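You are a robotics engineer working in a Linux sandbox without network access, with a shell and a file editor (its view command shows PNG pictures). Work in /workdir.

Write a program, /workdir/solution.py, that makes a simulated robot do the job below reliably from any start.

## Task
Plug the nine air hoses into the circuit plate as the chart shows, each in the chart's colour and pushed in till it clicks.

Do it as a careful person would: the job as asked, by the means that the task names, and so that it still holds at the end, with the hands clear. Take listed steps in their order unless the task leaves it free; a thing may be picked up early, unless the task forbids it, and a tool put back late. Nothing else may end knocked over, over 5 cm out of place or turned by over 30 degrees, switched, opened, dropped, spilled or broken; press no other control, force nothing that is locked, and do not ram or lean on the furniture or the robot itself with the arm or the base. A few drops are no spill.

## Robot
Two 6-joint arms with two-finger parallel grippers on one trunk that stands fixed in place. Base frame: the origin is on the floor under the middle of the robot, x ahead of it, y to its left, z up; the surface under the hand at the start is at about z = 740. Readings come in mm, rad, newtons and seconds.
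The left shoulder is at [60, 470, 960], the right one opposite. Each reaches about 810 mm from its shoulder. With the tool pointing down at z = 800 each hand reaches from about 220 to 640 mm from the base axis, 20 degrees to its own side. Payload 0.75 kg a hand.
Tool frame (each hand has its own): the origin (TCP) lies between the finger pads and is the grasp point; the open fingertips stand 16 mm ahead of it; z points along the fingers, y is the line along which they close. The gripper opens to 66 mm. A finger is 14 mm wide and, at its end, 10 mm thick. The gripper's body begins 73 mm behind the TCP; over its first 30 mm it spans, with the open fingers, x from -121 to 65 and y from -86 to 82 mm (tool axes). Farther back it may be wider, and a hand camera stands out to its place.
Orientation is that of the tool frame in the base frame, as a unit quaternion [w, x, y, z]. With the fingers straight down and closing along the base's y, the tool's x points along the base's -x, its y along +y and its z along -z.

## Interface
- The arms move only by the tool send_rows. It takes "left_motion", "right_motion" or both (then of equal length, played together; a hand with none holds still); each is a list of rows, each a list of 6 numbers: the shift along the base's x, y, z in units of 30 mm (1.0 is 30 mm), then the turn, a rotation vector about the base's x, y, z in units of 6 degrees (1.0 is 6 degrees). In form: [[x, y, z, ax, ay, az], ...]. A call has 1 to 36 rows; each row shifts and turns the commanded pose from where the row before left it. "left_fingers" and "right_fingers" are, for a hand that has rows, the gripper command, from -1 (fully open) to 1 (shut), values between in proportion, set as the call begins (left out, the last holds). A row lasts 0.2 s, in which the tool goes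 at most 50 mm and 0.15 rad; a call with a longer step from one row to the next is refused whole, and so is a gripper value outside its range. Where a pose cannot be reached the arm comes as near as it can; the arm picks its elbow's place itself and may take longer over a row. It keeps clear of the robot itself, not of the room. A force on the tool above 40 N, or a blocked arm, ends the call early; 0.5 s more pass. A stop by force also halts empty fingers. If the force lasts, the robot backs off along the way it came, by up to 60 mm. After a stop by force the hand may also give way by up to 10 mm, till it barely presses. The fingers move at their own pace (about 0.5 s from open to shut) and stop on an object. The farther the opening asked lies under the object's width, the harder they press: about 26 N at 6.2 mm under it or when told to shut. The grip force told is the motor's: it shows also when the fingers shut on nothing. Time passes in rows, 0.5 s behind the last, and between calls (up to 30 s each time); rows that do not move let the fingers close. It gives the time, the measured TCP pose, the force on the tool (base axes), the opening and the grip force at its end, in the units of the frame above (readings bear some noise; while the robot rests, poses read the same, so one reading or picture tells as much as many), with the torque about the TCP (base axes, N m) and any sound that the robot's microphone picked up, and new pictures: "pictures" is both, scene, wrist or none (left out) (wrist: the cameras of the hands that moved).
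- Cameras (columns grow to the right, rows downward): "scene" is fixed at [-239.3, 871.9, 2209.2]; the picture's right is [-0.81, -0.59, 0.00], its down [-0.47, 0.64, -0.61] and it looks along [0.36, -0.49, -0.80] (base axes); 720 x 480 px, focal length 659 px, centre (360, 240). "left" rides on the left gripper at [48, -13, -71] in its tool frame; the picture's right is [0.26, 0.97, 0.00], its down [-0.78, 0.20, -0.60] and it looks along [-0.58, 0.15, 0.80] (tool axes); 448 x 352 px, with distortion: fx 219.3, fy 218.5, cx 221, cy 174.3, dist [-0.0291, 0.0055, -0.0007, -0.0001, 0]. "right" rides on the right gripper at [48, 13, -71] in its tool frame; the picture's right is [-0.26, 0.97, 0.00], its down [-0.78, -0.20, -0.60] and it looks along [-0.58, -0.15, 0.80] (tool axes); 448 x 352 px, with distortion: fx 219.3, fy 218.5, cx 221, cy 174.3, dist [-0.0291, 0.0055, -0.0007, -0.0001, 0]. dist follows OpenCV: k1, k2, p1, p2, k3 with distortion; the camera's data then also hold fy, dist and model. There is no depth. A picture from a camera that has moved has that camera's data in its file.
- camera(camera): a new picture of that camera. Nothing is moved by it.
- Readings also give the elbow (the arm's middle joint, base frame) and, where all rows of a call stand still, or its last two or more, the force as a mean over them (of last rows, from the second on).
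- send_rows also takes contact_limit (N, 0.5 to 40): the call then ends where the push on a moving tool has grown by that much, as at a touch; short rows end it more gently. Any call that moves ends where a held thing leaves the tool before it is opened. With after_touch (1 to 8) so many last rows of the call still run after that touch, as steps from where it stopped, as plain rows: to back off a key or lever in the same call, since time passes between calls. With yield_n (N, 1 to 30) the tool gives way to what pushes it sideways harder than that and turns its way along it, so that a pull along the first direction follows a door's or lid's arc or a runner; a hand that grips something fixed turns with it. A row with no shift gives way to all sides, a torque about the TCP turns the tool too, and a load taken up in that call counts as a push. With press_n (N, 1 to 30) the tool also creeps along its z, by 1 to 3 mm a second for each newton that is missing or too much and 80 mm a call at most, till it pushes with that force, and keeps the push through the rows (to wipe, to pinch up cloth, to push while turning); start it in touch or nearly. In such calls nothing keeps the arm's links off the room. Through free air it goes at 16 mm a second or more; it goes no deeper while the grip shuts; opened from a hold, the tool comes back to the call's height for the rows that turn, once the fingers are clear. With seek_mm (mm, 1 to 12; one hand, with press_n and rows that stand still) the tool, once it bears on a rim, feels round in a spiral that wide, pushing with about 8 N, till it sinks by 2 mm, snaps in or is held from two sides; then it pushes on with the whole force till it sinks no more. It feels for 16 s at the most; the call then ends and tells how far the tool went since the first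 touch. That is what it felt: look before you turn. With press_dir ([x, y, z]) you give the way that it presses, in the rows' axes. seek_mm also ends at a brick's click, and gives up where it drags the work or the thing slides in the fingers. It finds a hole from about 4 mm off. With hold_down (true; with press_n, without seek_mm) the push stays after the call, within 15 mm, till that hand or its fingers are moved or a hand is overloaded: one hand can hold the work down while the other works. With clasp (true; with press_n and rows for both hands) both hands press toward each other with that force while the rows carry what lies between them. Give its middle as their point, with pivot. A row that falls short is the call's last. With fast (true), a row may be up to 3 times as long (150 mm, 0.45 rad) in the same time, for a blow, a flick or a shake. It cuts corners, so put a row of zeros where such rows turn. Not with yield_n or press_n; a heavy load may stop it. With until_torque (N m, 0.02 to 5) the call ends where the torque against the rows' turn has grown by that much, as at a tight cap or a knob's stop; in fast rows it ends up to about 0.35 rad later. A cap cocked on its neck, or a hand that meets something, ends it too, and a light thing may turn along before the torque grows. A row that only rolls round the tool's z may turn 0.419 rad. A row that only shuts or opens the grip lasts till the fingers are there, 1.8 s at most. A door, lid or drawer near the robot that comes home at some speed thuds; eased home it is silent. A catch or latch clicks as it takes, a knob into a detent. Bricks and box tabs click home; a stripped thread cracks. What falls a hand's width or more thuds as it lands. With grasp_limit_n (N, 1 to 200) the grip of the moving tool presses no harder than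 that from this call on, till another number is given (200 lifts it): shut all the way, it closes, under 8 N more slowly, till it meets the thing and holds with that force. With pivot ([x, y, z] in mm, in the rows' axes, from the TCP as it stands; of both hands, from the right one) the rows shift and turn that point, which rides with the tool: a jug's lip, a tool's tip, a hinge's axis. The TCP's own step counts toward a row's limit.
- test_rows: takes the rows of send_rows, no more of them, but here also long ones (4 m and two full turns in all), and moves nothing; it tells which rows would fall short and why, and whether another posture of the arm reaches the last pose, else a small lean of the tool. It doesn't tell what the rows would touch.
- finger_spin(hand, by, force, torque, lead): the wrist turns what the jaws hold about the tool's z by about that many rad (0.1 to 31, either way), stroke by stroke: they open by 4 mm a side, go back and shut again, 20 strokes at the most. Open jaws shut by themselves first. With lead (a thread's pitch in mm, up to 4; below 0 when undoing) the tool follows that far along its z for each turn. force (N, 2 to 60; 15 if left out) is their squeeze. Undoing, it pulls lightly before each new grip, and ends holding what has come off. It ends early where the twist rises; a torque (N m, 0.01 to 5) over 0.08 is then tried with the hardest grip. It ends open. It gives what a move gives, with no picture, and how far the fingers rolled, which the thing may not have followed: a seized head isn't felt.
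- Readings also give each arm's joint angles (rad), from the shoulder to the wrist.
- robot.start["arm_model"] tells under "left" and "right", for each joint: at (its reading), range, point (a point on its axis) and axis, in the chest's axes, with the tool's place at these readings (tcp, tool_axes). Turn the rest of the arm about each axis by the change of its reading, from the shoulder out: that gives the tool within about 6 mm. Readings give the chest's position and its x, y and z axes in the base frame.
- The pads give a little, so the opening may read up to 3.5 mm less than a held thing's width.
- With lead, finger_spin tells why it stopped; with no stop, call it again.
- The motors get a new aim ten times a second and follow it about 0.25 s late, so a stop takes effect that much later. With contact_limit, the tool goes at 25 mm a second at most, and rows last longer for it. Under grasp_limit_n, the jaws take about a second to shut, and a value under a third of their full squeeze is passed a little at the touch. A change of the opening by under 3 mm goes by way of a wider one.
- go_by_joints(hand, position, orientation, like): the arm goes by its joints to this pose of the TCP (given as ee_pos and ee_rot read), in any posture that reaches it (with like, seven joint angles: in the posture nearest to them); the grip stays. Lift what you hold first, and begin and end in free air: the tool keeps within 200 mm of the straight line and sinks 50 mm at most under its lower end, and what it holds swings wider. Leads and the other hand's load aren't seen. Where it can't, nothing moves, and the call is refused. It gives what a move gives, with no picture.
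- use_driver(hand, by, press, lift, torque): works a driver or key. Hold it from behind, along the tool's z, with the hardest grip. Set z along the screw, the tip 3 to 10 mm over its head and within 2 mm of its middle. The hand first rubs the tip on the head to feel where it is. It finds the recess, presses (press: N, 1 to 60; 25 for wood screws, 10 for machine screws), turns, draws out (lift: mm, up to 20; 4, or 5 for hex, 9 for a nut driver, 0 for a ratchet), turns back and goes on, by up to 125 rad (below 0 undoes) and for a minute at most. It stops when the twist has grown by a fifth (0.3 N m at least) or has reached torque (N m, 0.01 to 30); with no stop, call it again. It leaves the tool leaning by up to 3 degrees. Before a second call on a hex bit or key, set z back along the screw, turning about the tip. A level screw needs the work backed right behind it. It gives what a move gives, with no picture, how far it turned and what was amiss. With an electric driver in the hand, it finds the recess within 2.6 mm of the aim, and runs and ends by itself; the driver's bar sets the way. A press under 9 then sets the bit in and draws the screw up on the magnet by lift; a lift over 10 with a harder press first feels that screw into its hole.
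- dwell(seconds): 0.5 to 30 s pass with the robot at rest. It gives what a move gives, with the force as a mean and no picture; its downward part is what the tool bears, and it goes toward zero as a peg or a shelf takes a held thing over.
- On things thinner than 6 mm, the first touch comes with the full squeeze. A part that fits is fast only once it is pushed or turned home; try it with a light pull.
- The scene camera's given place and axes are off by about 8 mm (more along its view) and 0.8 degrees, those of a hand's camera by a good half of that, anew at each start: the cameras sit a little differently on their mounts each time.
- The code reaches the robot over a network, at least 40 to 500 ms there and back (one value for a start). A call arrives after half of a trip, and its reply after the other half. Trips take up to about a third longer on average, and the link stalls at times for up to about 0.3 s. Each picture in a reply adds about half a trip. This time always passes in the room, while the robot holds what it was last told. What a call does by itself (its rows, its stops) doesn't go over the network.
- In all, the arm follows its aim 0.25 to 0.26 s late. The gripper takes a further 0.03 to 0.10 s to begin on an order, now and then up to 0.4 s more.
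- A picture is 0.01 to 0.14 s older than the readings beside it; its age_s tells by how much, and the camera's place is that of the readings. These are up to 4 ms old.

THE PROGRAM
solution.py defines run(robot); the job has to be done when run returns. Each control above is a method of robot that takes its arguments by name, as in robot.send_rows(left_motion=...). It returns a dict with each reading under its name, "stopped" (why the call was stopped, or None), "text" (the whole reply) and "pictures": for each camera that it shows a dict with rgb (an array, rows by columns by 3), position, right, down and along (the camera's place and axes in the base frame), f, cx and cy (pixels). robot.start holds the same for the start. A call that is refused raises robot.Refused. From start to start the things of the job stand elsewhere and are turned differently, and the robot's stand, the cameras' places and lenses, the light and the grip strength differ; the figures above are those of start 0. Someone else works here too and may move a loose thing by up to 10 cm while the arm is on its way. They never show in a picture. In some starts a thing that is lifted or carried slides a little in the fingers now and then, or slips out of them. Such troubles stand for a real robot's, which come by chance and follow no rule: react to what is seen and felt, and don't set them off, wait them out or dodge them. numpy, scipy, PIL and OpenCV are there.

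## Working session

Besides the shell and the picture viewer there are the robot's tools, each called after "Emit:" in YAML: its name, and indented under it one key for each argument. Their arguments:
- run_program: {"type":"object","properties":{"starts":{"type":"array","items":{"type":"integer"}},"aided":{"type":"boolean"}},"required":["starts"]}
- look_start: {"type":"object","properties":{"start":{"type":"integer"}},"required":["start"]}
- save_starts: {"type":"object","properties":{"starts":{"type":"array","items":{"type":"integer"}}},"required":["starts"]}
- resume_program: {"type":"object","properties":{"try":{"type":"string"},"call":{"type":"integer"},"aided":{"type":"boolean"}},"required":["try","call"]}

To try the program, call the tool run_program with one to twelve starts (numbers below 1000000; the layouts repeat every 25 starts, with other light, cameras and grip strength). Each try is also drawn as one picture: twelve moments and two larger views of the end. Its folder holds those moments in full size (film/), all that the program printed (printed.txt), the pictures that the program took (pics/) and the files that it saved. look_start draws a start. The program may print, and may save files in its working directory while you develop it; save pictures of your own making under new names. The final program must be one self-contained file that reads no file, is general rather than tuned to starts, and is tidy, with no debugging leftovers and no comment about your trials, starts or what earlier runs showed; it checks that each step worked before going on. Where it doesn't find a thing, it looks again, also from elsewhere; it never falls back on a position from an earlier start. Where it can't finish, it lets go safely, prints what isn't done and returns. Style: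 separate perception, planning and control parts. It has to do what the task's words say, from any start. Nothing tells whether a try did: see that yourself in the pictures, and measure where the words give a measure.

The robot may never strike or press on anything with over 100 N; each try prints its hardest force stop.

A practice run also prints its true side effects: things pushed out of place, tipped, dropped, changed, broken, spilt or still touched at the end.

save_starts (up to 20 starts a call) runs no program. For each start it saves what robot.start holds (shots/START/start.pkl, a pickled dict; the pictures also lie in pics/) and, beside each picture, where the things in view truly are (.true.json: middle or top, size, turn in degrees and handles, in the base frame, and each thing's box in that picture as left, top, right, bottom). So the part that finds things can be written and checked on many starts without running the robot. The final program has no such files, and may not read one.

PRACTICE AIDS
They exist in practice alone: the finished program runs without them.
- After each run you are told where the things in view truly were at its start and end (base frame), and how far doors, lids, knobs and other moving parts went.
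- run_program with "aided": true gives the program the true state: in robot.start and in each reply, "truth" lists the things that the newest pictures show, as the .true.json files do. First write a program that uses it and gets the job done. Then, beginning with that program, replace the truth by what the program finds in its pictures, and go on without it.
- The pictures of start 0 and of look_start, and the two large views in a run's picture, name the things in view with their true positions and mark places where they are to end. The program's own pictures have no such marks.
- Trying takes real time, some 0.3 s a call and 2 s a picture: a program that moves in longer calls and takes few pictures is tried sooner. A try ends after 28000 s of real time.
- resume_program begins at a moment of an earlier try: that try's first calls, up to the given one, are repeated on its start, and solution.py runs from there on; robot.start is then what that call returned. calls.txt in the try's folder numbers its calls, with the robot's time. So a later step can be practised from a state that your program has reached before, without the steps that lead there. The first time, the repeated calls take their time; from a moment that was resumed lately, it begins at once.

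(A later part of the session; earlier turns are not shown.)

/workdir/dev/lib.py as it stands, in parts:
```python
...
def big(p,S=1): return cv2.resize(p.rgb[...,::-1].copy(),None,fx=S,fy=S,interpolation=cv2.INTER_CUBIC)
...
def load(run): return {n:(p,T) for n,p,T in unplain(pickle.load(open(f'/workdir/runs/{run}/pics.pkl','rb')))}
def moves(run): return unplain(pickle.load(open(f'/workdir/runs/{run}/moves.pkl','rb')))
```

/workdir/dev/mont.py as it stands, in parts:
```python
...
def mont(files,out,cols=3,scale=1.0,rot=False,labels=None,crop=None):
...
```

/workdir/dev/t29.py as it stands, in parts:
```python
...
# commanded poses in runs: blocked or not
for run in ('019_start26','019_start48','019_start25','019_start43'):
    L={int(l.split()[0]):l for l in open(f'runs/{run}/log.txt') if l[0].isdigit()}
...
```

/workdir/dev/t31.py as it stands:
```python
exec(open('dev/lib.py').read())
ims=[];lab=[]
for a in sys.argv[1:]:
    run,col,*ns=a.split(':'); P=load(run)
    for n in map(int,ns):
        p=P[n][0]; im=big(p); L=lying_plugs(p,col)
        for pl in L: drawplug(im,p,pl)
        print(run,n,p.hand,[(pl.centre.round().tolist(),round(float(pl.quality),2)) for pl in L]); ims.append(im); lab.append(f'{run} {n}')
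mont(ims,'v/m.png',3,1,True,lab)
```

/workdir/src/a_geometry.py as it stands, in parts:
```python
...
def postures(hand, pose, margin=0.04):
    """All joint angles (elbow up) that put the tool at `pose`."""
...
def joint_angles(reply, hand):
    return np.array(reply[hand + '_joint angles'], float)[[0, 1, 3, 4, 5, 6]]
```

```bash
cd /workdir; export OMP_NUM_THREADS=1 OPENBLAS_NUM_THREADS=1; grep -E "camera|>> pick" runs/019_start27/log.txt | tail -42 | head -14| cut -c1-30 | paste -sd' '; python3 dev/t31.py 019_start27:red:144:146:150 019_start34:yellow:301:306:312 019_start29:yellow:353:360 019_start33:red:218
```

```text
92 camera {'camera': 'left'} 94 camera {'camera': 'left'} 98 camera {'camera': 'left'} 103 camera {'camera': 'right'} 122 camera {'camera': 'left'}    # >> pick 140 camera {'camera': 'right'} 142 camera {'camera': 'left'} 144 camera {'camera': 'right'} 146 camera {'camera': 'left'} 148 camera {'camera': 'right'} 150 camera {'camera': 'left'} 153 camera {'camera': 'left'}    # >> pick
019_start27 144 right [([648.0, -351.0, 746.0], 1.0)]
019_start27 146 left []
019_start27 150 left [([451.0, 659.0, 748.0], 0.34)]
019_start34 301 left [([395.0, 201.0, 747.0], 0.6), ([638.0, 193.0, 747.0], 0.9)]
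019_start34 306 left [([394.0, 202.0, 747.0], 1.0)]
019_start34 312 left [([394.0, 201.0, 745.0], 0.56), ([638.0, 193.0, 746.0], 0.92)]
019_start29 353 left []
019_start29 360 left [([451.0, 153.0, 747.0], 1.0)]
019_start33 218 left []
```

View /workdir/v/m.png

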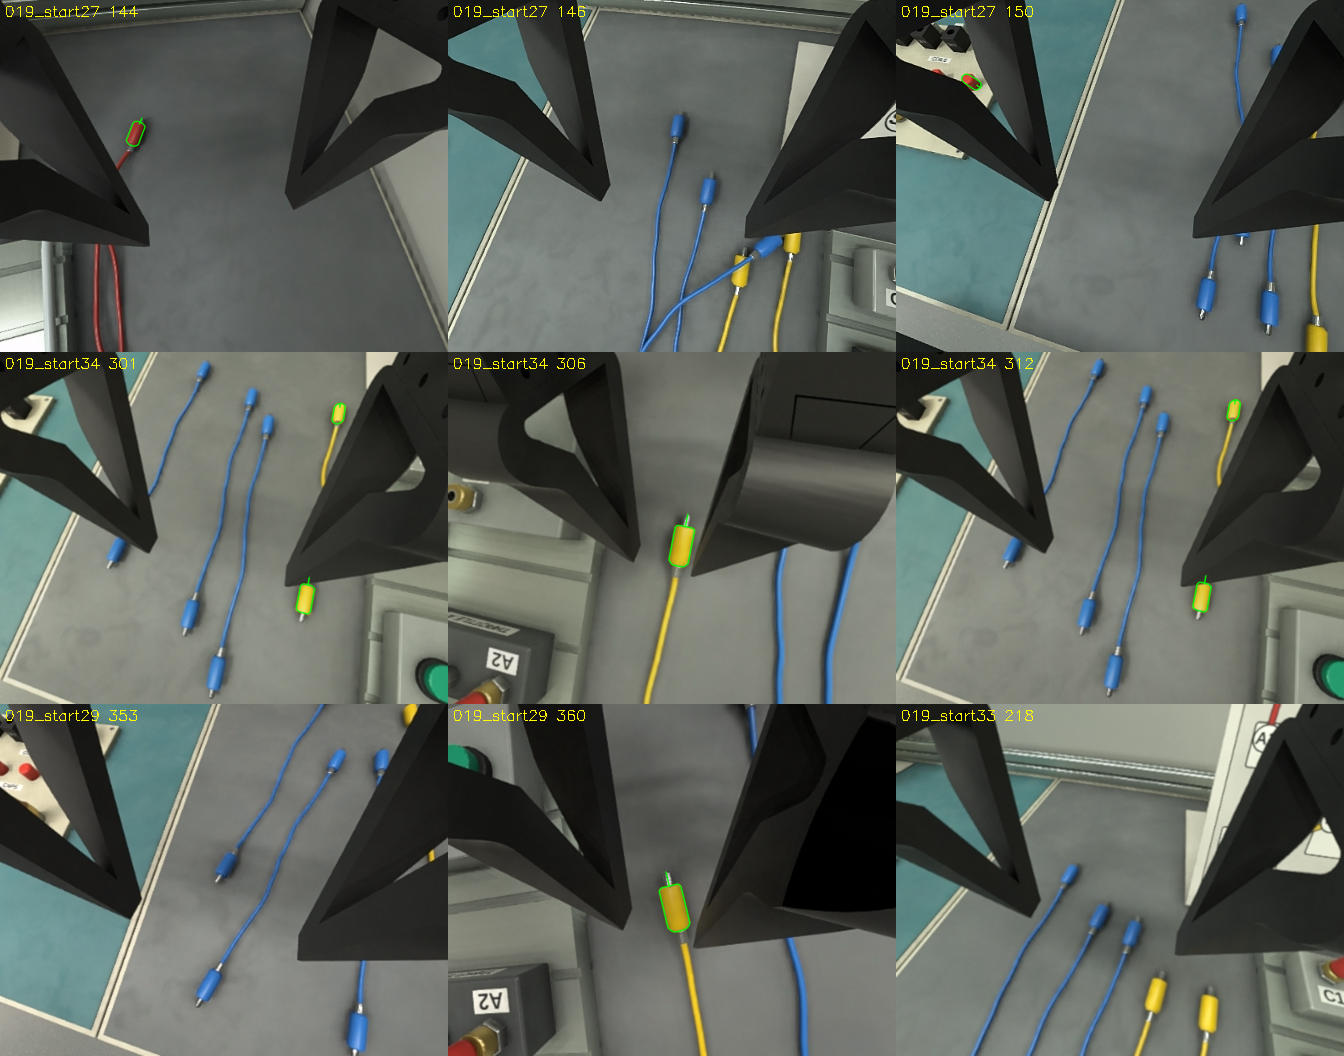

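```bash
cd /workdir; export OMP_NUM_THREADS=1 OPENBLAS_NUM_THREADS=1; for s in 25 43 48; do grep -B12 "TROUBLE the hanging" runs/019_start$s/log.txt | grep -E "camera|hanging|>>|send" | tail -7 | cut -c1-120; done;  python3 - <<'E'
exec(open('dev/lib.py').read())
ims=[];lab=[]
for run,n in (('019_start25',399),('019_start43',273),('019_start48',41)):
    P=load(run); ks=list(P); i=ks.index(n)
    for k in (n,ks[i+2]): ims.append(big(P[k][0])); lab.append(f'{run} {k}')
mont(ims[::2]+ims[1::2],'v/m.png',3,1,True,lab[::2]+lab[1::2])
E
```

```text
396 send_rows t=753.4 right n=20 p=[380.1, -38.6, 1044.1] F=[-7.4, -5.7, -2.6] w=65.4 {'right_fingers': -1.0}  
397 camera {'camera': 'right'}
   # hanging [357.8  92.7 981.7] ax[ 0.08  0.19 -0.98] q0.90 ang 175.1
398 send_rows t=756.5 right n=9 p=[371.0, 55.6, 994.7] F=[-8.0, -7.3, -0.6] w=65.4   
399 camera {'camera': 'right'}
   # hanging None
   # TROUBLE the hanging plug is not in view
270 send_rows t=470.5 right n=17 p=[521.3, -314.7, 1185.6] F=[-10.6, -3.2, -8.7] w=12.5   
   # >> hand_over
271 send_rows t=472.5 right n=20 p=[504.1, -266.2, 1197.3] F=[1.0, 0.7, 2.2] w=12.5   {'right hand out of reach, approac
272 send_rows t=476.0 left n=14 p=[410.0, 5.2, 1046.5] F=[-4.5, 6.1, -0.4] w=66.2 {'left_fingers': -1.0}  
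273 camera {'camera': 'left'}
   # hanging None
   # TROUBLE the hanging plug is not in view
38 send_rows t=86.4 left n=20 p=[416.1, 81.5, 1033.3] F=[-8.8, 3.5, -1.5] w=66.1 {'left_fingers': -1.0}  
39 camera {'camera': 'left'}
   # hanging [368.1  17.9 987. ] ax[-0.24 -0.21 -0.95] q0.92 ang -165.5
40 send_rows t=88.7 left n=6 p=[381.3, 55.3, 986.3] F=[0.7, 0.0, 2.4] w=66.1   
41 camera {'camera': 'left'}
   # hanging None
   # TROUBLE the hanging plug is not in view
```

View /workdir/v/m.png

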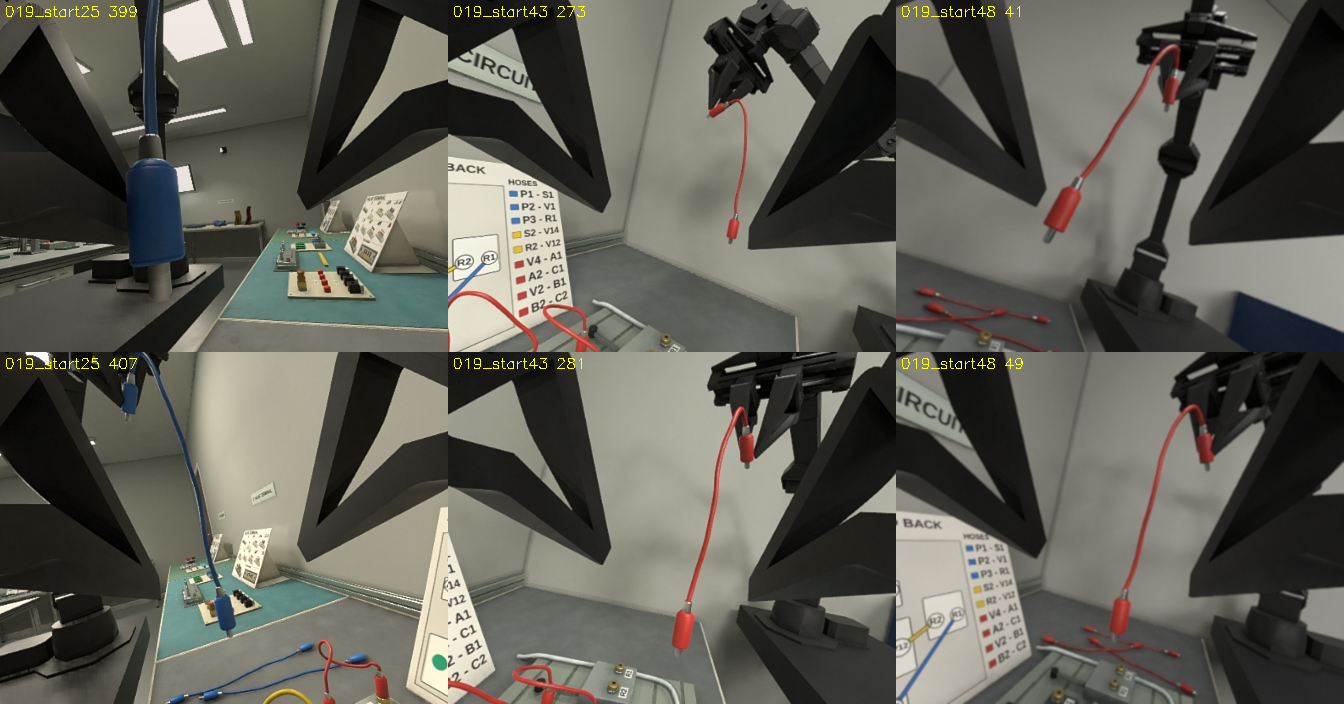

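```bash
cd /workdir; export OMP_NUM_THREADS=1 OPENBLAS_NUM_THREADS=1; grep -H -E "can't take that pose|is stretched" runs/019_start*/log.txt | sed 's/send_rows.*{.\(left\|right\) hand out of reach, approached as far as the arm can.:/\1/; s/runs.019_//' | cut -c1-170; python3 - <<'E'
exec(open('dev/lib.py').read())
for n,h,c,o,k in moves('019_start43'):
    if 269<=n<=277 and h=='right': print(n,h,joint_angles(o,h),postures(h,c,0))
E
grep -h "SEATED\|landing\|held" runs/019_start43/log.txt | grep -B11 "SEATED R2" | cut -c1-120;  grep -h "SEATED\|landing\|held\|TROUBLE" runs/019_start43/log.txt | grep -B19 "SEATED V14" | cut -c1-120
```

```text
start25/log.txt:187 right "row 28 (row 28: the arm can't take that pose from this posture; short by 11.0 mm and 0.105 rad)"}
start25/log.txt:418 right "row 14 (row 14: the arm can't take that pose from this posture; short by 17.0 mm and 0.052 rad)"}
start25/log.txt:445 right "row 6 (row 6: the arm can't take that pose from this posture; short by 13.0 mm and 0.07 rad)"}
start25/log.txt:494 left 'row 12 (row 12: the arm is stretched; short by 4.0 mm and 0.017 rad)'}
start26/log.txt:520 left "row 14 (row 14: the arm can't take that pose from this posture; short by 9.0 mm and 0.035 rad)"}
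start26/log.txt:625 left "row 20 (row 20: the arm can't take that pose from this posture; short by 15.0 mm and 0.07 rad)"}
start43/log.txt:251 right "row 3 (row 3: the arm can't take that pose from this posture; short by 15.0 mm and 0.07 rad)"}
start43/log.txt:271 right 'row 6 (row 6: the arm is stretched; short by 11.0 mm and 0.105 rad)'}
start43/log.txt:358 right "row 10 (row 10: the arm can't take that pose from this posture; short by 9.0 mm and 0.035 rad)"}
start43/log.txt:413 right "row 5 (row 5: the arm can't take that pose from this posture; short by 7.0 mm and 0.035 rad)"}
start43/log.txt:448 left 'row 12 (row 12: the arm is stretched; short by 24.0 mm and 0.017 rad)'}
start43/log.txt:464 left "row 10 (row 10: the arm can't take that pose from this posture; short by 19.0 mm and 0.087 rad)"}
start43/log.txt:509 left "row 5 (row 5: the arm can't take that pose from this posture; short by 8.0 mm and 0.017 rad)"}
start43/log.txt:662 left 'row 14 (row 14: the arm is stretched; short by 12.0 mm and 0.017 rad)'}
start43/log.txt:828 left 'row 18 (row 18: the arm is stretched; short by 10.0 mm and 0.105 rad)'}
start43/log.txt:872 left "row 16 (row 16: the arm can't take that pose from this posture; short by 9.0 mm and 0.105 rad)"}
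start43/log.txt:873 left "row 2 (row 2: the arm can't take that pose from this posture; short by 8.0 mm and 0.035 rad)"}
start48/log.txt:743 left "row 28 (row 28: the arm can't take that pose from this posture; short by 3.0 mm and 0.07 rad)"}
269 right [ 0.4   0.42  1.9  -0.73  0.35 -1.95] [array([ 0.42,  0.43,  1.96, -1.14,  0.3 , -1.52]), array([ 0.42,  0.43,  1.96,  2.01, -0.3 ,  1.62])]
270 right [ 0.29  0.43  0.56  0.08  1.86 -2.73] [array([ 0.3 ,  0.26,  0.89,  0.06,  1.63, -2.74])]
271 right [ 0.37  0.55  0.28  0.16  2.   -2.19] [array([ 0.68,  0.31,  0.82,  0.19,  1.71, -0.44]), array([ 0.68,  0.31,  0.82, -2.95, -1.71,  2.7 ])]
   # SEATED A1 left 0 [ 0.25  0.01 -2.57] [  0.36   0.23 -10.05]
   # held [2.5 0.1 9.1] ax[0.86 0.02 0.52] q0.79 ang 58.8 port True [-0.47  0.6  -0.31]
   # landing [-2.69  0.24  0.92]
   # landing [-0.88 -2.95  0.66]
   # landing [-0.94 -1.43 -0.39]
   # held [ 2.8 -0.2  8.8] ax[0.86 0.02 0.51] q0.77 ang 59.2 port False [0. 0. 0.]
   # landing [-0.95 -4.63 -0.42]
   # landing [ 0.21 -1.99 -0.55]
   # landing [ 0.73 -1.45 -0.62]
   # held [3.  0.  8.3] ax[0.87 0.01 0.49] q0.79 ang 60.9 port False [0. 0. 0.]
   # landing [-1.59  0.93 -2.89]
   # SEATED R2 right 6 [-1.59  0.93 -2.89] [-1.49  0.61 -8.78]
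   # landing [-1.42  0.24 -2.01]
   # SEATED S2 left 1 [-1.42  0.24 -2.01] [-0.4   0.33 -9.46]
   # held [0.8 0.3 9.1] ax[0.82 0.03 0.57] q0.92 ang 55.4 port True [ 0.16  0.22 -0.12]
   # landing [2.34 0.49 0.5 ]
   # landing [-1.63  0.71 -1.25]
   # landing [2.86 2.05 2.34]
   # held [ 0.9  0.  10. ] ax[0.81 0.03 0.59] q1.00 ang 53.9 port True [ 0.08  0.15 -0.25]
   # landing [-0.57 -3.04 -0.29]
   # landing [0.57 1.49 0.15]
   # landing [ 1.83  0.6  -0.1 ]
   # held [0.8 0.3 9.9] ax[0.81 0.01 0.58] q0.96 ang 54.2 port True [0.11 0.38 0.16]
   # landing [ 3.52  0.34 -0.11]
   # landing [ 0.56 -3.31 -0.79]
   # landing [ 1.8   0.13 -0.49]
   # TROUBLE the plug does not click into V14
   # held [ 1.   0.4 10. ] ax[0.83 0.01 0.56] q0.79 ang 56.2 port True [-0.47  0.37 -0.52]
   # landing [ 1.03 -2.41  0.25]
   # landing [ 0.43 -0.99 -0.31]
   # landing [-0.99  0.16 -1.08]
   # SEATED V14 right 2 [-0.99  0.16 -1.08] [ 0.23  0.26 -9.11]
```

```bash
cd /workdir; wc -l src/*.py dev/x7.py dev/rec.py; cat src/a_geometry.py
```

```text
  230 src/a_geometry.py
  284 src/b_ports.py
  199 src/c_plugs.py
  525 src/d_plan.py
  209 src/e_control.py
  380 src/f_job.py
   35 dev/x7.py
   53 dev/rec.py
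 1915 total
"""Plug nine air hoses into the pneumatic circuit plate.

Each hose is lifted by one plug and passed from hand to hand until both hands
hold a plug pin down. The plugs are then guided into their ports by the hand
cameras and pushed till they click. Lengths are in mm, angles in rad unless a
name says degrees, and places are in the robot's base frame.
"""
import itertools
from functools import cached_property, lru_cache

import cv2
import numpy as np
from scipy import ndimage

# =============================================================================
# The job and its parts
# =============================================================================

# The chart: colour and the two ports of every hose.
CHART = [
    ('red', 'A2', 'C1'), ('red', 'B2', 'C2'), ('red', 'V2', 'B1'), ('red', 'V4', 'A1'),
    ('yellow', 'R2', 'V12'), ('yellow', 'S2', 'V14'),
    ('blue', 'P3', 'R1'), ('blue', 'P2', 'V1'), ('blue', 'P1', 'S1'),
]
# The mouths of the ports in the plate's own frame.
PORTS = {
    'V1': (0, 0), 'V14': (14, 64), 'V12': (14, -64), 'V4': (42, 24), 'V2': (42, -24),
    'P1': (-68, 42), 'P2': (-68, 0), 'P3': (-68, -42), 'S1': (-68, 133), 'S2': (-23, 133),
    'A2': (89, 175), 'A1': (89, 105), 'C1': (165, 173), 'C2': (165, 59),
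    'B2': (107, 11), 'B1': (107, -59), 'R2': (38, -127), 'R1': (38, -171),
}
PORT_NAMES = list(PORTS)
PORT_LAYOUT = np.array([PORTS[name] + (0,) for name in PORT_NAMES], float)
TABLE_Z = 740.0
PORT_HEIGHT = 52.5          # of a port's mouth over the table
HOSE_LENGTH = {'red': 200.0, 'yellow': 200.0, 'blue': 250.0}
BARREL_RADIUS = 6.75
BARREL_HALF = 13.5          # half the length of a plug's coloured barrel
PIN_LENGTH = 9.0
FERRULE_LENGTH = 8.5

# =============================================================================
# Geometry and kinematics
# =============================================================================

HANDS = ('left', 'right')
OTHER = {'left': 'right', 'right': 'left'}
SIDE = {'left': 1.0, 'right': -1.0}
UP = np.array([0.0, 0.0, 1.0])
SHOULDER = {hand: np.array([60.0, 470.0 * SIDE[hand], 960.0]) for hand in HANDS}
PLATFORM_EDGE = np.array([180.0, 0.0, 830.0])      # the front upper edge of the platform that carries the arms
UPPER_ARM = np.array([59.55, 0.0, 300.0])
FOREARM = 300.0
WRIST_TO_TCP = 199.8
JOINT_LOW = np.array([-3.054, -1.815, 0.035, -3.054, -1.833, -3.054])
JOINT_HIGH = np.array([3.054, 1.222, 3.107, 3.054, 2.199, 3.054])
JOINT_STIFFNESS = 1000 * np.array([200.0, 250.0, 230.0, 120.0, 180.0, 15.0])    # N mm per rad
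FINGERS_DOWN = np.diag([-1.0, 1.0, -1.0])
FINGERTIP = 16.0            # ahead of the TCP
FINGER_HALF = 7.0           # half a fingertip's width


def norm(v):
    return float(np.linalg.norm(v))


def unit(v):
    return np.asarray(v, float) / max(norm(v), 1e-9)


def angle_between(a, b):
    return float(np.arccos(np.clip(unit(a) @ unit(b), -1, 1)))


def heading(v):
    return float(np.arctan2(v[1], v[0]))


def wrap(angle):
    return (angle + np.pi) % (2 * np.pi) - np.pi


def perpendiculars(axis):
    first = unit(np.cross(axis, np.eye(3)[np.argmin(np.abs(axis))]))
    return first, np.cross(axis, first)


def rotation(vector):
    return cv2.Rodrigues(np.array(vector, float))[0]


def rotation_vector(R):
    sine = np.array([R[2, 1] - R[1, 2], R[0, 2] - R[2, 0], R[1, 0] - R[0, 1]]) / 2
    angle = np.arctan2(norm(sine), (np.trace(R) - 1) / 2)
    return unit(sine) * angle if angle < 3.0 else cv2.Rodrigues(R)[0].ravel()


def about_y(angle):
    c, s = np.cos(angle), np.sin(angle)
    return np.array([[c, 0, s], [0, 1.0, 0], [-s, 0, c]])


def about_z(angle):
    c, s = np.cos(angle), np.sin(angle)
    return np.array([[c, -s, 0], [s, c, 0], [0, 0, 1.0]])


def from_quaternion(q):
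    q = unit(q)
    return rotation(unit(q[1:]) * 2 * np.arctan2(norm(q[1:]), q[0]))


def to_quaternion(R):
    v = rotation_vector(R)
    return [float(c) for c in np.r_[np.cos(norm(v) / 2), np.sin(norm(v) / 2) * unit(v)]]


def leaning(azimuth, tilt):
    """Fingers pointing towards `azimuth`, `tilt` off straight down, the camera low."""
    return about_z(azimuth) @ about_y(-tilt) @ FINGERS_DOWN


class Pose:
    """A rigid frame: origin p and axes R."""

    def __init__(self, p, R):
        self.p = np.array(p, float)
        self.R = np.array(R, float)

    def __matmul__(self, other):
        return Pose(self.p + self.R @ other.p, self.R @ other.R)

    def inverse(self):
        return Pose(-self.R.T @ self.p, self.R.T)

    def to_world(self, points):
        return np.asarray(points, float) @ self.R.T + self.p

    def to_local(self, points):
        return (np.asarray(points, float) - self.p) @ self.R

    def shifted(self, shift):
        return Pose(self.p + shift, self.R)

    def moved(self, step):
        """Shifted by step[:3] and turned about its origin by step[3:]."""
        return Pose(self.p + step[:3], rotation(step[3:]) @ self.R)

    def step_to(self, other):
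        return np.r_[other.p - self.p, rotation_vector(other.R @ self.R.T)]


def arm_frames(hand, q):
    """The elbow's place, the wrist's place and the tool's pose at joint angles q."""
    sign = -SIDE[hand]
    upper = about_z(sign * q[0]) @ about_y(q[1])
    elbow = SHOULDER[hand] + upper @ UPPER_ARM
    fore = upper @ about_y(q[2])
    wrist = elbow + fore[:, 2] * FOREARM
    R = fore @ about_z(sign * q[3]) @ about_y(q[4]) @ about_z(sign * q[5])
    return elbow, wrist, Pose(wrist + R[:, 2] * WRIST_TO_TCP, R)


def forward(hand, q):
    return arm_frames(hand, q)[2]


def postures(hand, pose, margin=0.04):
    """All joint angles (elbow up) that put the tool at `pose`."""
    sign = -SIDE[hand]
    wrist = pose.p - pose.R[:, 2] * WRIST_TO_TCP - SHOULDER[hand]
    upper, offset = norm(UPPER_ARM), np.arctan2(UPPER_ARM[0], UPPER_ARM[2])
    cosine = (wrist @ wrist - upper ** 2 - FOREARM ** 2) / (2 * upper * FOREARM)
    if abs(cosine) > 1:
        return []
    bend = np.arccos(cosine)
    waist = heading(wrist)
    shoulder = (np.arctan2(norm(wrist[:2]), wrist[2]) - offset
                - np.arctan2(FOREARM * np.sin(bend), upper + FOREARM * cosine))
    M = (about_z(waist) @ about_y(shoulder + bend + offset)).T @ pose.R
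    found = []
    for flip in (1, -1):
        q = np.array([sign * waist, shoulder, bend + offset,
                      sign * np.arctan2(flip * M[1, 2], flip * M[0, 2]),
                      flip * np.arccos(np.clip(M[2, 2], -1, 1)),
                      sign * np.arctan2(flip * M[2, 1], -flip * M[2, 0])])
        if np.all(q > JOINT_LOW + margin) and np.all(q < JOINT_HIGH - margin):
            found.append(q)
    return found


def nearest_posture(hand, pose, like, margin=0.04):
    return min(postures(hand, pose, margin), key=lambda q: norm(q - like), default=None)


def derivative(function, x, steps):
    """Numerical Jacobian of a vector function."""
    value = function(x)
    return np.array([(function(x + step * e) - value) / step
                     for e, step in zip(np.eye(len(x)), np.broadcast_to(steps, len(x)))]).T


def robust_fit(errors, spread, rounds=5, prior=None):
    """The step x, expected near 0 within `spread`, that makes most of errors(x) and all of prior(x) small."""
    spread = np.array(spread, float)
    x = np.zeros(len(spread))
    for _ in range(rounds):
        error, J = errors(x), derivative(errors, x, spread * 1e-4)
        weighted = J.T / (1 + (error / 2) ** 2)
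        matrix, vector = weighted @ J + np.diag(spread ** -2), weighted @ error + x / spread ** 2
        if prior:
            J = derivative(prior, x, spread * 1e-4)
            matrix, vector = matrix + J.T @ J, vector + J.T @ prior(x)
        x -= np.linalg.solve(matrix, vector)
    return x


def arm_jacobian(hand, q):
    here = forward(hand, q)
    return derivative(lambda x: here.step_to(forward(hand, x)), q, 1e-5)


def deflection(hand, q, force):
    """How far the soft joints have to be commanded beyond q for the tool to exert a force."""
    return force @ arm_jacobian(hand, q)[:3] / JOINT_STIFFNESS


def joint_angles(reply, hand):
    return np.array(reply[hand + '_joint angles'], float)[[0, 1, 3, 4, 5, 6]]
```

```bash
cd /workdir; cat src/b_ports.py
```

```text
# =============================================================================
# Perception: pictures, ports and self-calibration
# =============================================================================

TINTS = {'red': (2, 0.60), 'yellow': (47, 0.72), 'blue': (216, 0.55)}     # hue and saturation
_TURN = np.linspace(0, 2 * np.pi, 24, endpoint=False)
CIRCLE = np.c_[np.cos(_TURN), np.sin(_TURN), np.zeros_like(_TURN)]


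class Picture:
    """A hand camera's picture. `pose` is the best estimate of where it was taken."""

    def __init__(self, hand, data, joints):
        self.hand = hand
        self.joints = joints
        self.rgb = np.asarray(data['rgb'])
        self.size = np.array(self.rgb.shape[1::-1])
        self.focal = np.array([data['f'], data.get('fy', data['f'])], float)
        self.centre = np.array([data['cx'], data['cy']], float)
        self.distortion = np.array(data.get('dist', np.zeros(5)), float)
        axes = np.array([data['right'], data['down'], data['along']], float).T
        self.reported = Pose(data['position'], rotation(rotation_vector(axes)))
        self.pose = self.reported
        self._purity = {}

    def project(self, points, pose=None):
        local = (pose or self.pose).to_local(points)
        x, y = np.moveaxis(local[..., :2] / np.maximum(local[..., 2:], 1e-3), -1, 0)
        k1, k2, p1, p2, _ = self.distortion
        r2 = np.minimum(x * x + y * y, 4.0)
        radial = 1 + k1 * r2 + k2 * r2 * r2
        bent = np.stack([x * radial + 2 * p1 * x * y + p2 * (r2 + 2 * x * x),
                         y * radial + 2 * p2 * x * y + p1 * (r2 + 2 * y * y)], -1)
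        return bent * self.focal + self.centre

    def rays(self, pixels):
        """Directions through pixels, scaled to unit depth."""
        plain = (np.array(pixels, float).reshape(-1, 1, 2) - self.centre) / self.focal
        plain = cv2.undistortPoints(plain, np.eye(3), self.distortion).reshape(-1, 2)
        return np.c_[plain, np.ones(len(plain))] @ self.pose.R.T

    def on_level(self, pixels, z):
        rays = self.rays(pixels)
        return self.pose.p + rays * ((z - self.pose.p[2]) / np.minimum(rays[:, 2:], -1e-3))

    def depth(self, points):
        return self.pose.to_local(points)[..., 2]

    def shows(self, points, border=4):
        pixels = self.project(points)
        inside = np.all((pixels > border) & (pixels < self.size - 1 - border), axis=-1)
        return inside & (self.depth(points) > 30)

    @cached_property
    def colours(self):
        """The picture with its colour cast removed; most of the room is grey."""
        image = self.rgb.astype(np.float32)
        lit = image[::4, ::4].reshape(-1, 3)
        lit = lit[(lit.mean(1) > 45) & (lit.max(1) < 245)]
        if len(lit) < 100:
            return image
        tint = lit / lit.mean(1, keepdims=True)
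        spread = np.abs(tint - 1).max(1)
        grey = tint[spread <= max(0.2, np.percentile(spread, 10))]
        return image / np.median(grey, axis=0)

    @cached_property
    def brightness(self):
        return np.ascontiguousarray(self.colours[..., :2].mean(2))

    @cached_property
    def brass(self):
        return np.clip(self.brightness - self.colours[..., 2], 0, None)

    def purity(self, colour):
        """Per pixel, how much it has of a hose's colour: about 1 on it and 0 off it."""
        if colour not in self._purity:
            hue, saturation = TINTS[colour]
            top, bottom = self.colours.max(2), self.colours.min(2)
            hues = cv2.cvtColor(self.colours / 255, cv2.COLOR_RGB2HSV)[..., 0]
            off = np.abs((hues - hue + 180) % 360 - 180)
            self._purity[colour] = np.clip((top - bottom - 5) / (top + 5) / saturation, 0, 1) * np.clip(
                (24 - off) / 10, 0, 1)
        return self._purity[colour]


def sample(image, pixels):
    """Interpolated values of an image at an array of pixels."""
    flat = np.asarray(pixels, np.float32).reshape(-1, 1, 2)
    values = cv2.remap(image, flat, None, cv2.INTER_LINEAR, borderMode=cv2.BORDER_REPLICATE)
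    return values.reshape(np.shape(pixels)[:-1] + image.shape[2:])


def paint(shapes, centre, half):
    """Antialiased patch of convex shapes (pixel outlines with a value each)."""
    fine = 4
    patch = np.zeros(((2 * half + 1) * fine,) * 2, np.uint8)
    for outline, value in shapes:
        hull = cv2.convexHull(outline.astype(np.float32))[:, 0]
        corners = np.round(((hull - centre + half + 0.5) * fine - 0.5) * 16).astype(np.int32)
        cv2.fillConvexPoly(patch, corners, value, cv2.LINE_8, 4)
    return cv2.resize(patch.astype(np.float32) / 255, (2 * half + 1,) * 2, interpolation=cv2.INTER_AREA)


def match_template(image, template, weight, centre, radius):
    """Best weighted correlation within `radius` pixels of `centre`: pixel and score."""
    side = template.shape[0] + 2 * radius
    window = cv2.getRectSubPix(image, (side, side), (float(centre[0]), float(centre[1])))
    weight = weight / weight.sum()
    template = cv2.GaussianBlur(template, (0, 0), 0.8)
    template = template - (template * weight).sum()
    template /= np.sqrt((template * template * weight).sum()) + 1e-6

    def correlate(values, kernel):
        return cv2.matchTemplate(values, kernel.astype(np.float32), cv2.TM_CCORR)

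    variance = correlate(window * window, weight) - correlate(window, weight) ** 2
    score = correlate(window, template * weight) / np.sqrt(np.maximum(variance, 0) + 9)
    row, column = np.unravel_index(score.argmax(), score.shape)
    if not (0 < row < 2 * radius and 0 < column < 2 * radius):
        return np.array(centre), 0.0
    offset = [0.5 * (a - c) / (a - 2 * b + c - 1e-9)
              for a, b, c in (score[row, column - 1:column + 2], score[row - 1:row + 2, column])]
    return centre + np.array([column, row]) + offset - radius, float(score[row, column])


def find_port(picture, place, tolerance):
    """The pixel of the empty port expected within `tolerance` mm of `place`, or None."""
    sight = picture.pose.p - place
    if not picture.shows(place) or norm(sight) > 420 or unit(sight)[2] < 0.2:
        return None

    def ring(radius, height=0.0):
        return picture.project(place + radius * CIRCLE + height * UP)

    centre = picture.project(place)
    body = np.vstack([ring(8), ring(8, -6.5)])
    half = int(np.abs(body - centre).max() * 1.3 + 3)
    if half > 70:
        return None
    radius = int(tolerance * picture.focal[0] / picture.depth(place) + 2)
    collar, collar_score = match_template(
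        picture.brass, paint([(body, 200), (ring(8), 255), (ring(3.9, 0.3), 0)], centre, half),
        paint([(np.vstack([ring(10.5, 1.5), ring(10.5, -8)]), 255)], centre, half), centre, radius)
    if collar_score < 0.72:
        return None
    hole, hole_score = match_template(
        picture.brightness, paint([(ring(8), 255), (ring(3.2, 0.3), 0)], centre, half),
        paint([(ring(6), 255)], centre, half), collar, 3)
    return hole if hole_score > 0.6 and norm(hole - collar) < 1.8 else None


def guess_plate_poses(picture, port_z):
    """Likely poses of the plate, best first, from the brass spots in one picture."""
    mask = (picture.brass > np.maximum(14, 0.2 * picture.brightness)).astype(np.uint8)
    mask = cv2.morphologyEx(mask, cv2.MORPH_CLOSE, np.ones((3, 3), np.uint8))
    _, _, stats, centres = cv2.connectedComponentsWithStats(mask)
    if len(centres) < 5:
        return []
    spots = picture.on_level(centres[1:], port_z - 2)
    depth = picture.depth(spots)
    area = stats[1:, cv2.CC_STAT_AREA] * (depth / picture.focal[0]) ** 2
    keep = (area > 70) & (area < 600) & (depth < 450)
    spots, pixels = spots[keep], centres[1:][keep]
    guesses = {}
    for spot, port, yaw in itertools.product(spots, PORT_LAYOUT, np.radians(np.arange(-16, 17, 4))):
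        plate = Pose(spot - about_z(yaw) @ port, about_z(yaw))
        gaps = np.linalg.norm(plate.to_world(PORT_LAYOUT)[:, None] - spots, axis=2)
        close = np.flatnonzero(gaps.min(1) < 14)
        if len(close) >= 5:
            guesses[tuple(close), tuple(gaps.argmin(1)[close])] = plate
    poses = []
    for ports, matches in sorted(guesses, key=lambda pairs: -len(pairs[0]))[:8]:
        plate, layout = guesses[ports, matches], PORT_LAYOUT[list(ports)] - 2 * UP
        step = robust_fit(lambda x: (picture.project(plate.moved(x).to_world(layout))
                                     - pixels[list(matches)]).ravel() / 2, [25] * 3 + [0.1] * 3)
        poses.append(plate.moved(step))
    return poses


def find_ports(picture, plate, tolerance, skip=()):
    """Pixels of the empty ports, by their index in the layout."""
    pixels = {index: find_port(picture, place, tolerance)
              for index, place in enumerate(plate.to_world(PORT_LAYOUT)) if PORT_NAMES[index] not in skip}
    return {index: pixel for index, pixel in pixels.items() if pixel is not None}


class Calibration:
    """Estimates the plate's pose, the joints' zero errors and the cameras' seats from the ports."""

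    ARM = {'left': 4, 'right': 16}      # where an arm's 6 joint and 6 seat values begin
    ARM_SPREAD = [0.012, 0.012, 0.012, 0.04, 0.03, 0.04, 3.0, 3.0, 5.0, 0.007, 0.007, 0.007]
    SPREAD = np.array([300.0, 300.0, 1.0, 0.2] + ARM_SPREAD * 2)
    MEAN = np.r_[400.0, -80.0, TABLE_Z + PORT_HEIGHT, np.zeros(25)]
    VIEW_NOISE = np.array([0.5] * 3 + [0.002] * 3)
    PIXEL_NOISE = 0.35

    def __init__(self):
        self.values = self.MEAN.copy()
        self.sightings = []
        self.terms = []

    def plate(self, values=None):
        values = self.values if values is None else values
        return Pose(values[:3], about_z(values[3]))

    def port(self, name):
        return self.plate().to_world(PORT_LAYOUT[PORT_NAMES.index(name)])

    def joint_errors(self, hand):
        return self.values[self.ARM[hand]:][:6]

    def correction(self, hand, joints, values=None):
        """The rigid motion from where the readings put the hand to where it is."""
        errors = (self.values if values is None else values)[self.ARM[hand]:][:6]
        return forward(hand, joints + errors) @ forward(hand, joints).inverse()

    def camera_pose(self, picture, values=None):
        values = self.values if values is None else values
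        seat = values[self.ARM[picture.hand] + 6:][:6]
        return (self.correction(picture.hand, picture.joints, values) @ picture.reported
                @ Pose(seat[:3], rotation(seat[3:])))

    def search(self, picture):
        """Learn from a picture without knowing where the plate is. True if it was found."""
        picture.pose = self.camera_pose(picture)
        options = [find_ports(picture, plate, 5) for plate in guess_plate_poses(picture, self.values[2])]
        found = max(options, key=len, default={})
        if len(found) < 6:
            return False
        self.sightings.append((picture, found))
        self.refit()
        return True

    def learn(self, picture, tolerance=5, skip=()):
        """Learn from the ports that a picture shows near their expected places."""
        picture.pose = self.camera_pose(picture)
        found = find_ports(picture, self.plate(), tolerance, skip)
        if len(found) >= 2:
            self.sightings.append((picture, found))
            self.terms.append(self._linearise(picture, found))
            self._solve()
            picture.pose = self.camera_pose(picture)
        return found

    def port_as_seen(self, picture, name, skip=()):
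        """A port's place in the frame of one picture, and whether the picture shows the port empty."""
        found = find_ports(picture, self.plate(), 3, skip)
        if not found:
            return self.port(name), False
        places, seen = self.plate().to_world(PORT_LAYOUT[list(found)]), np.array(list(found.values()))
        step = robust_fit(lambda x: (picture.project(places, picture.pose.moved(x)) - seen).ravel() / self.PIXEL_NOISE,
                          self.VIEW_NOISE * 1.5, 3)
        place = picture.pose.to_world(picture.pose.moved(step).to_local(self.port(name)))
        return place, PORT_NAMES.index(name) in found

    def refit(self):
        for _ in range(4):
            self.terms = [self._linearise(*sighting) for sighting in self.sightings]
            self._solve()

    def _linearise(self, picture, found):
        layout, seen = PORT_LAYOUT[list(found)], np.array(list(found.values())).ravel()

        def pixels(x):
            camera = self.camera_pose(picture, x[:-6]).moved(x[-6:])
            return picture.project(self.plate(x).to_world(layout), camera).ravel()

        x = np.r_[self.values, np.zeros(6)]
        slopes = derivative(pixels, x, 1e-5)
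        J, view = slopes[:, :-6], slopes[:, -6:] * self.VIEW_NOISE
        error = seen - pixels(x)
        loose = view * 100
        stray = error - loose @ np.linalg.solve(loose.T @ loose + np.eye(6), loose.T @ error)
        noise = self.PIXEL_NOISE ** 2 + np.maximum(np.abs(stray) - 0.5, 0) ** 2 * 4
        weight = np.linalg.inv(view @ view.T + np.diag(noise))
        return J.T @ weight @ J, J.T @ weight @ (error + J @ self.values)

    def _solve(self):
        matrix = np.diag(self.SPREAD ** -2) + sum(term[0] for term in self.terms)
        vector = self.MEAN * self.SPREAD ** -2 + sum(term[1] for term in self.terms)
        self.values = np.linalg.solve(matrix, vector)
```

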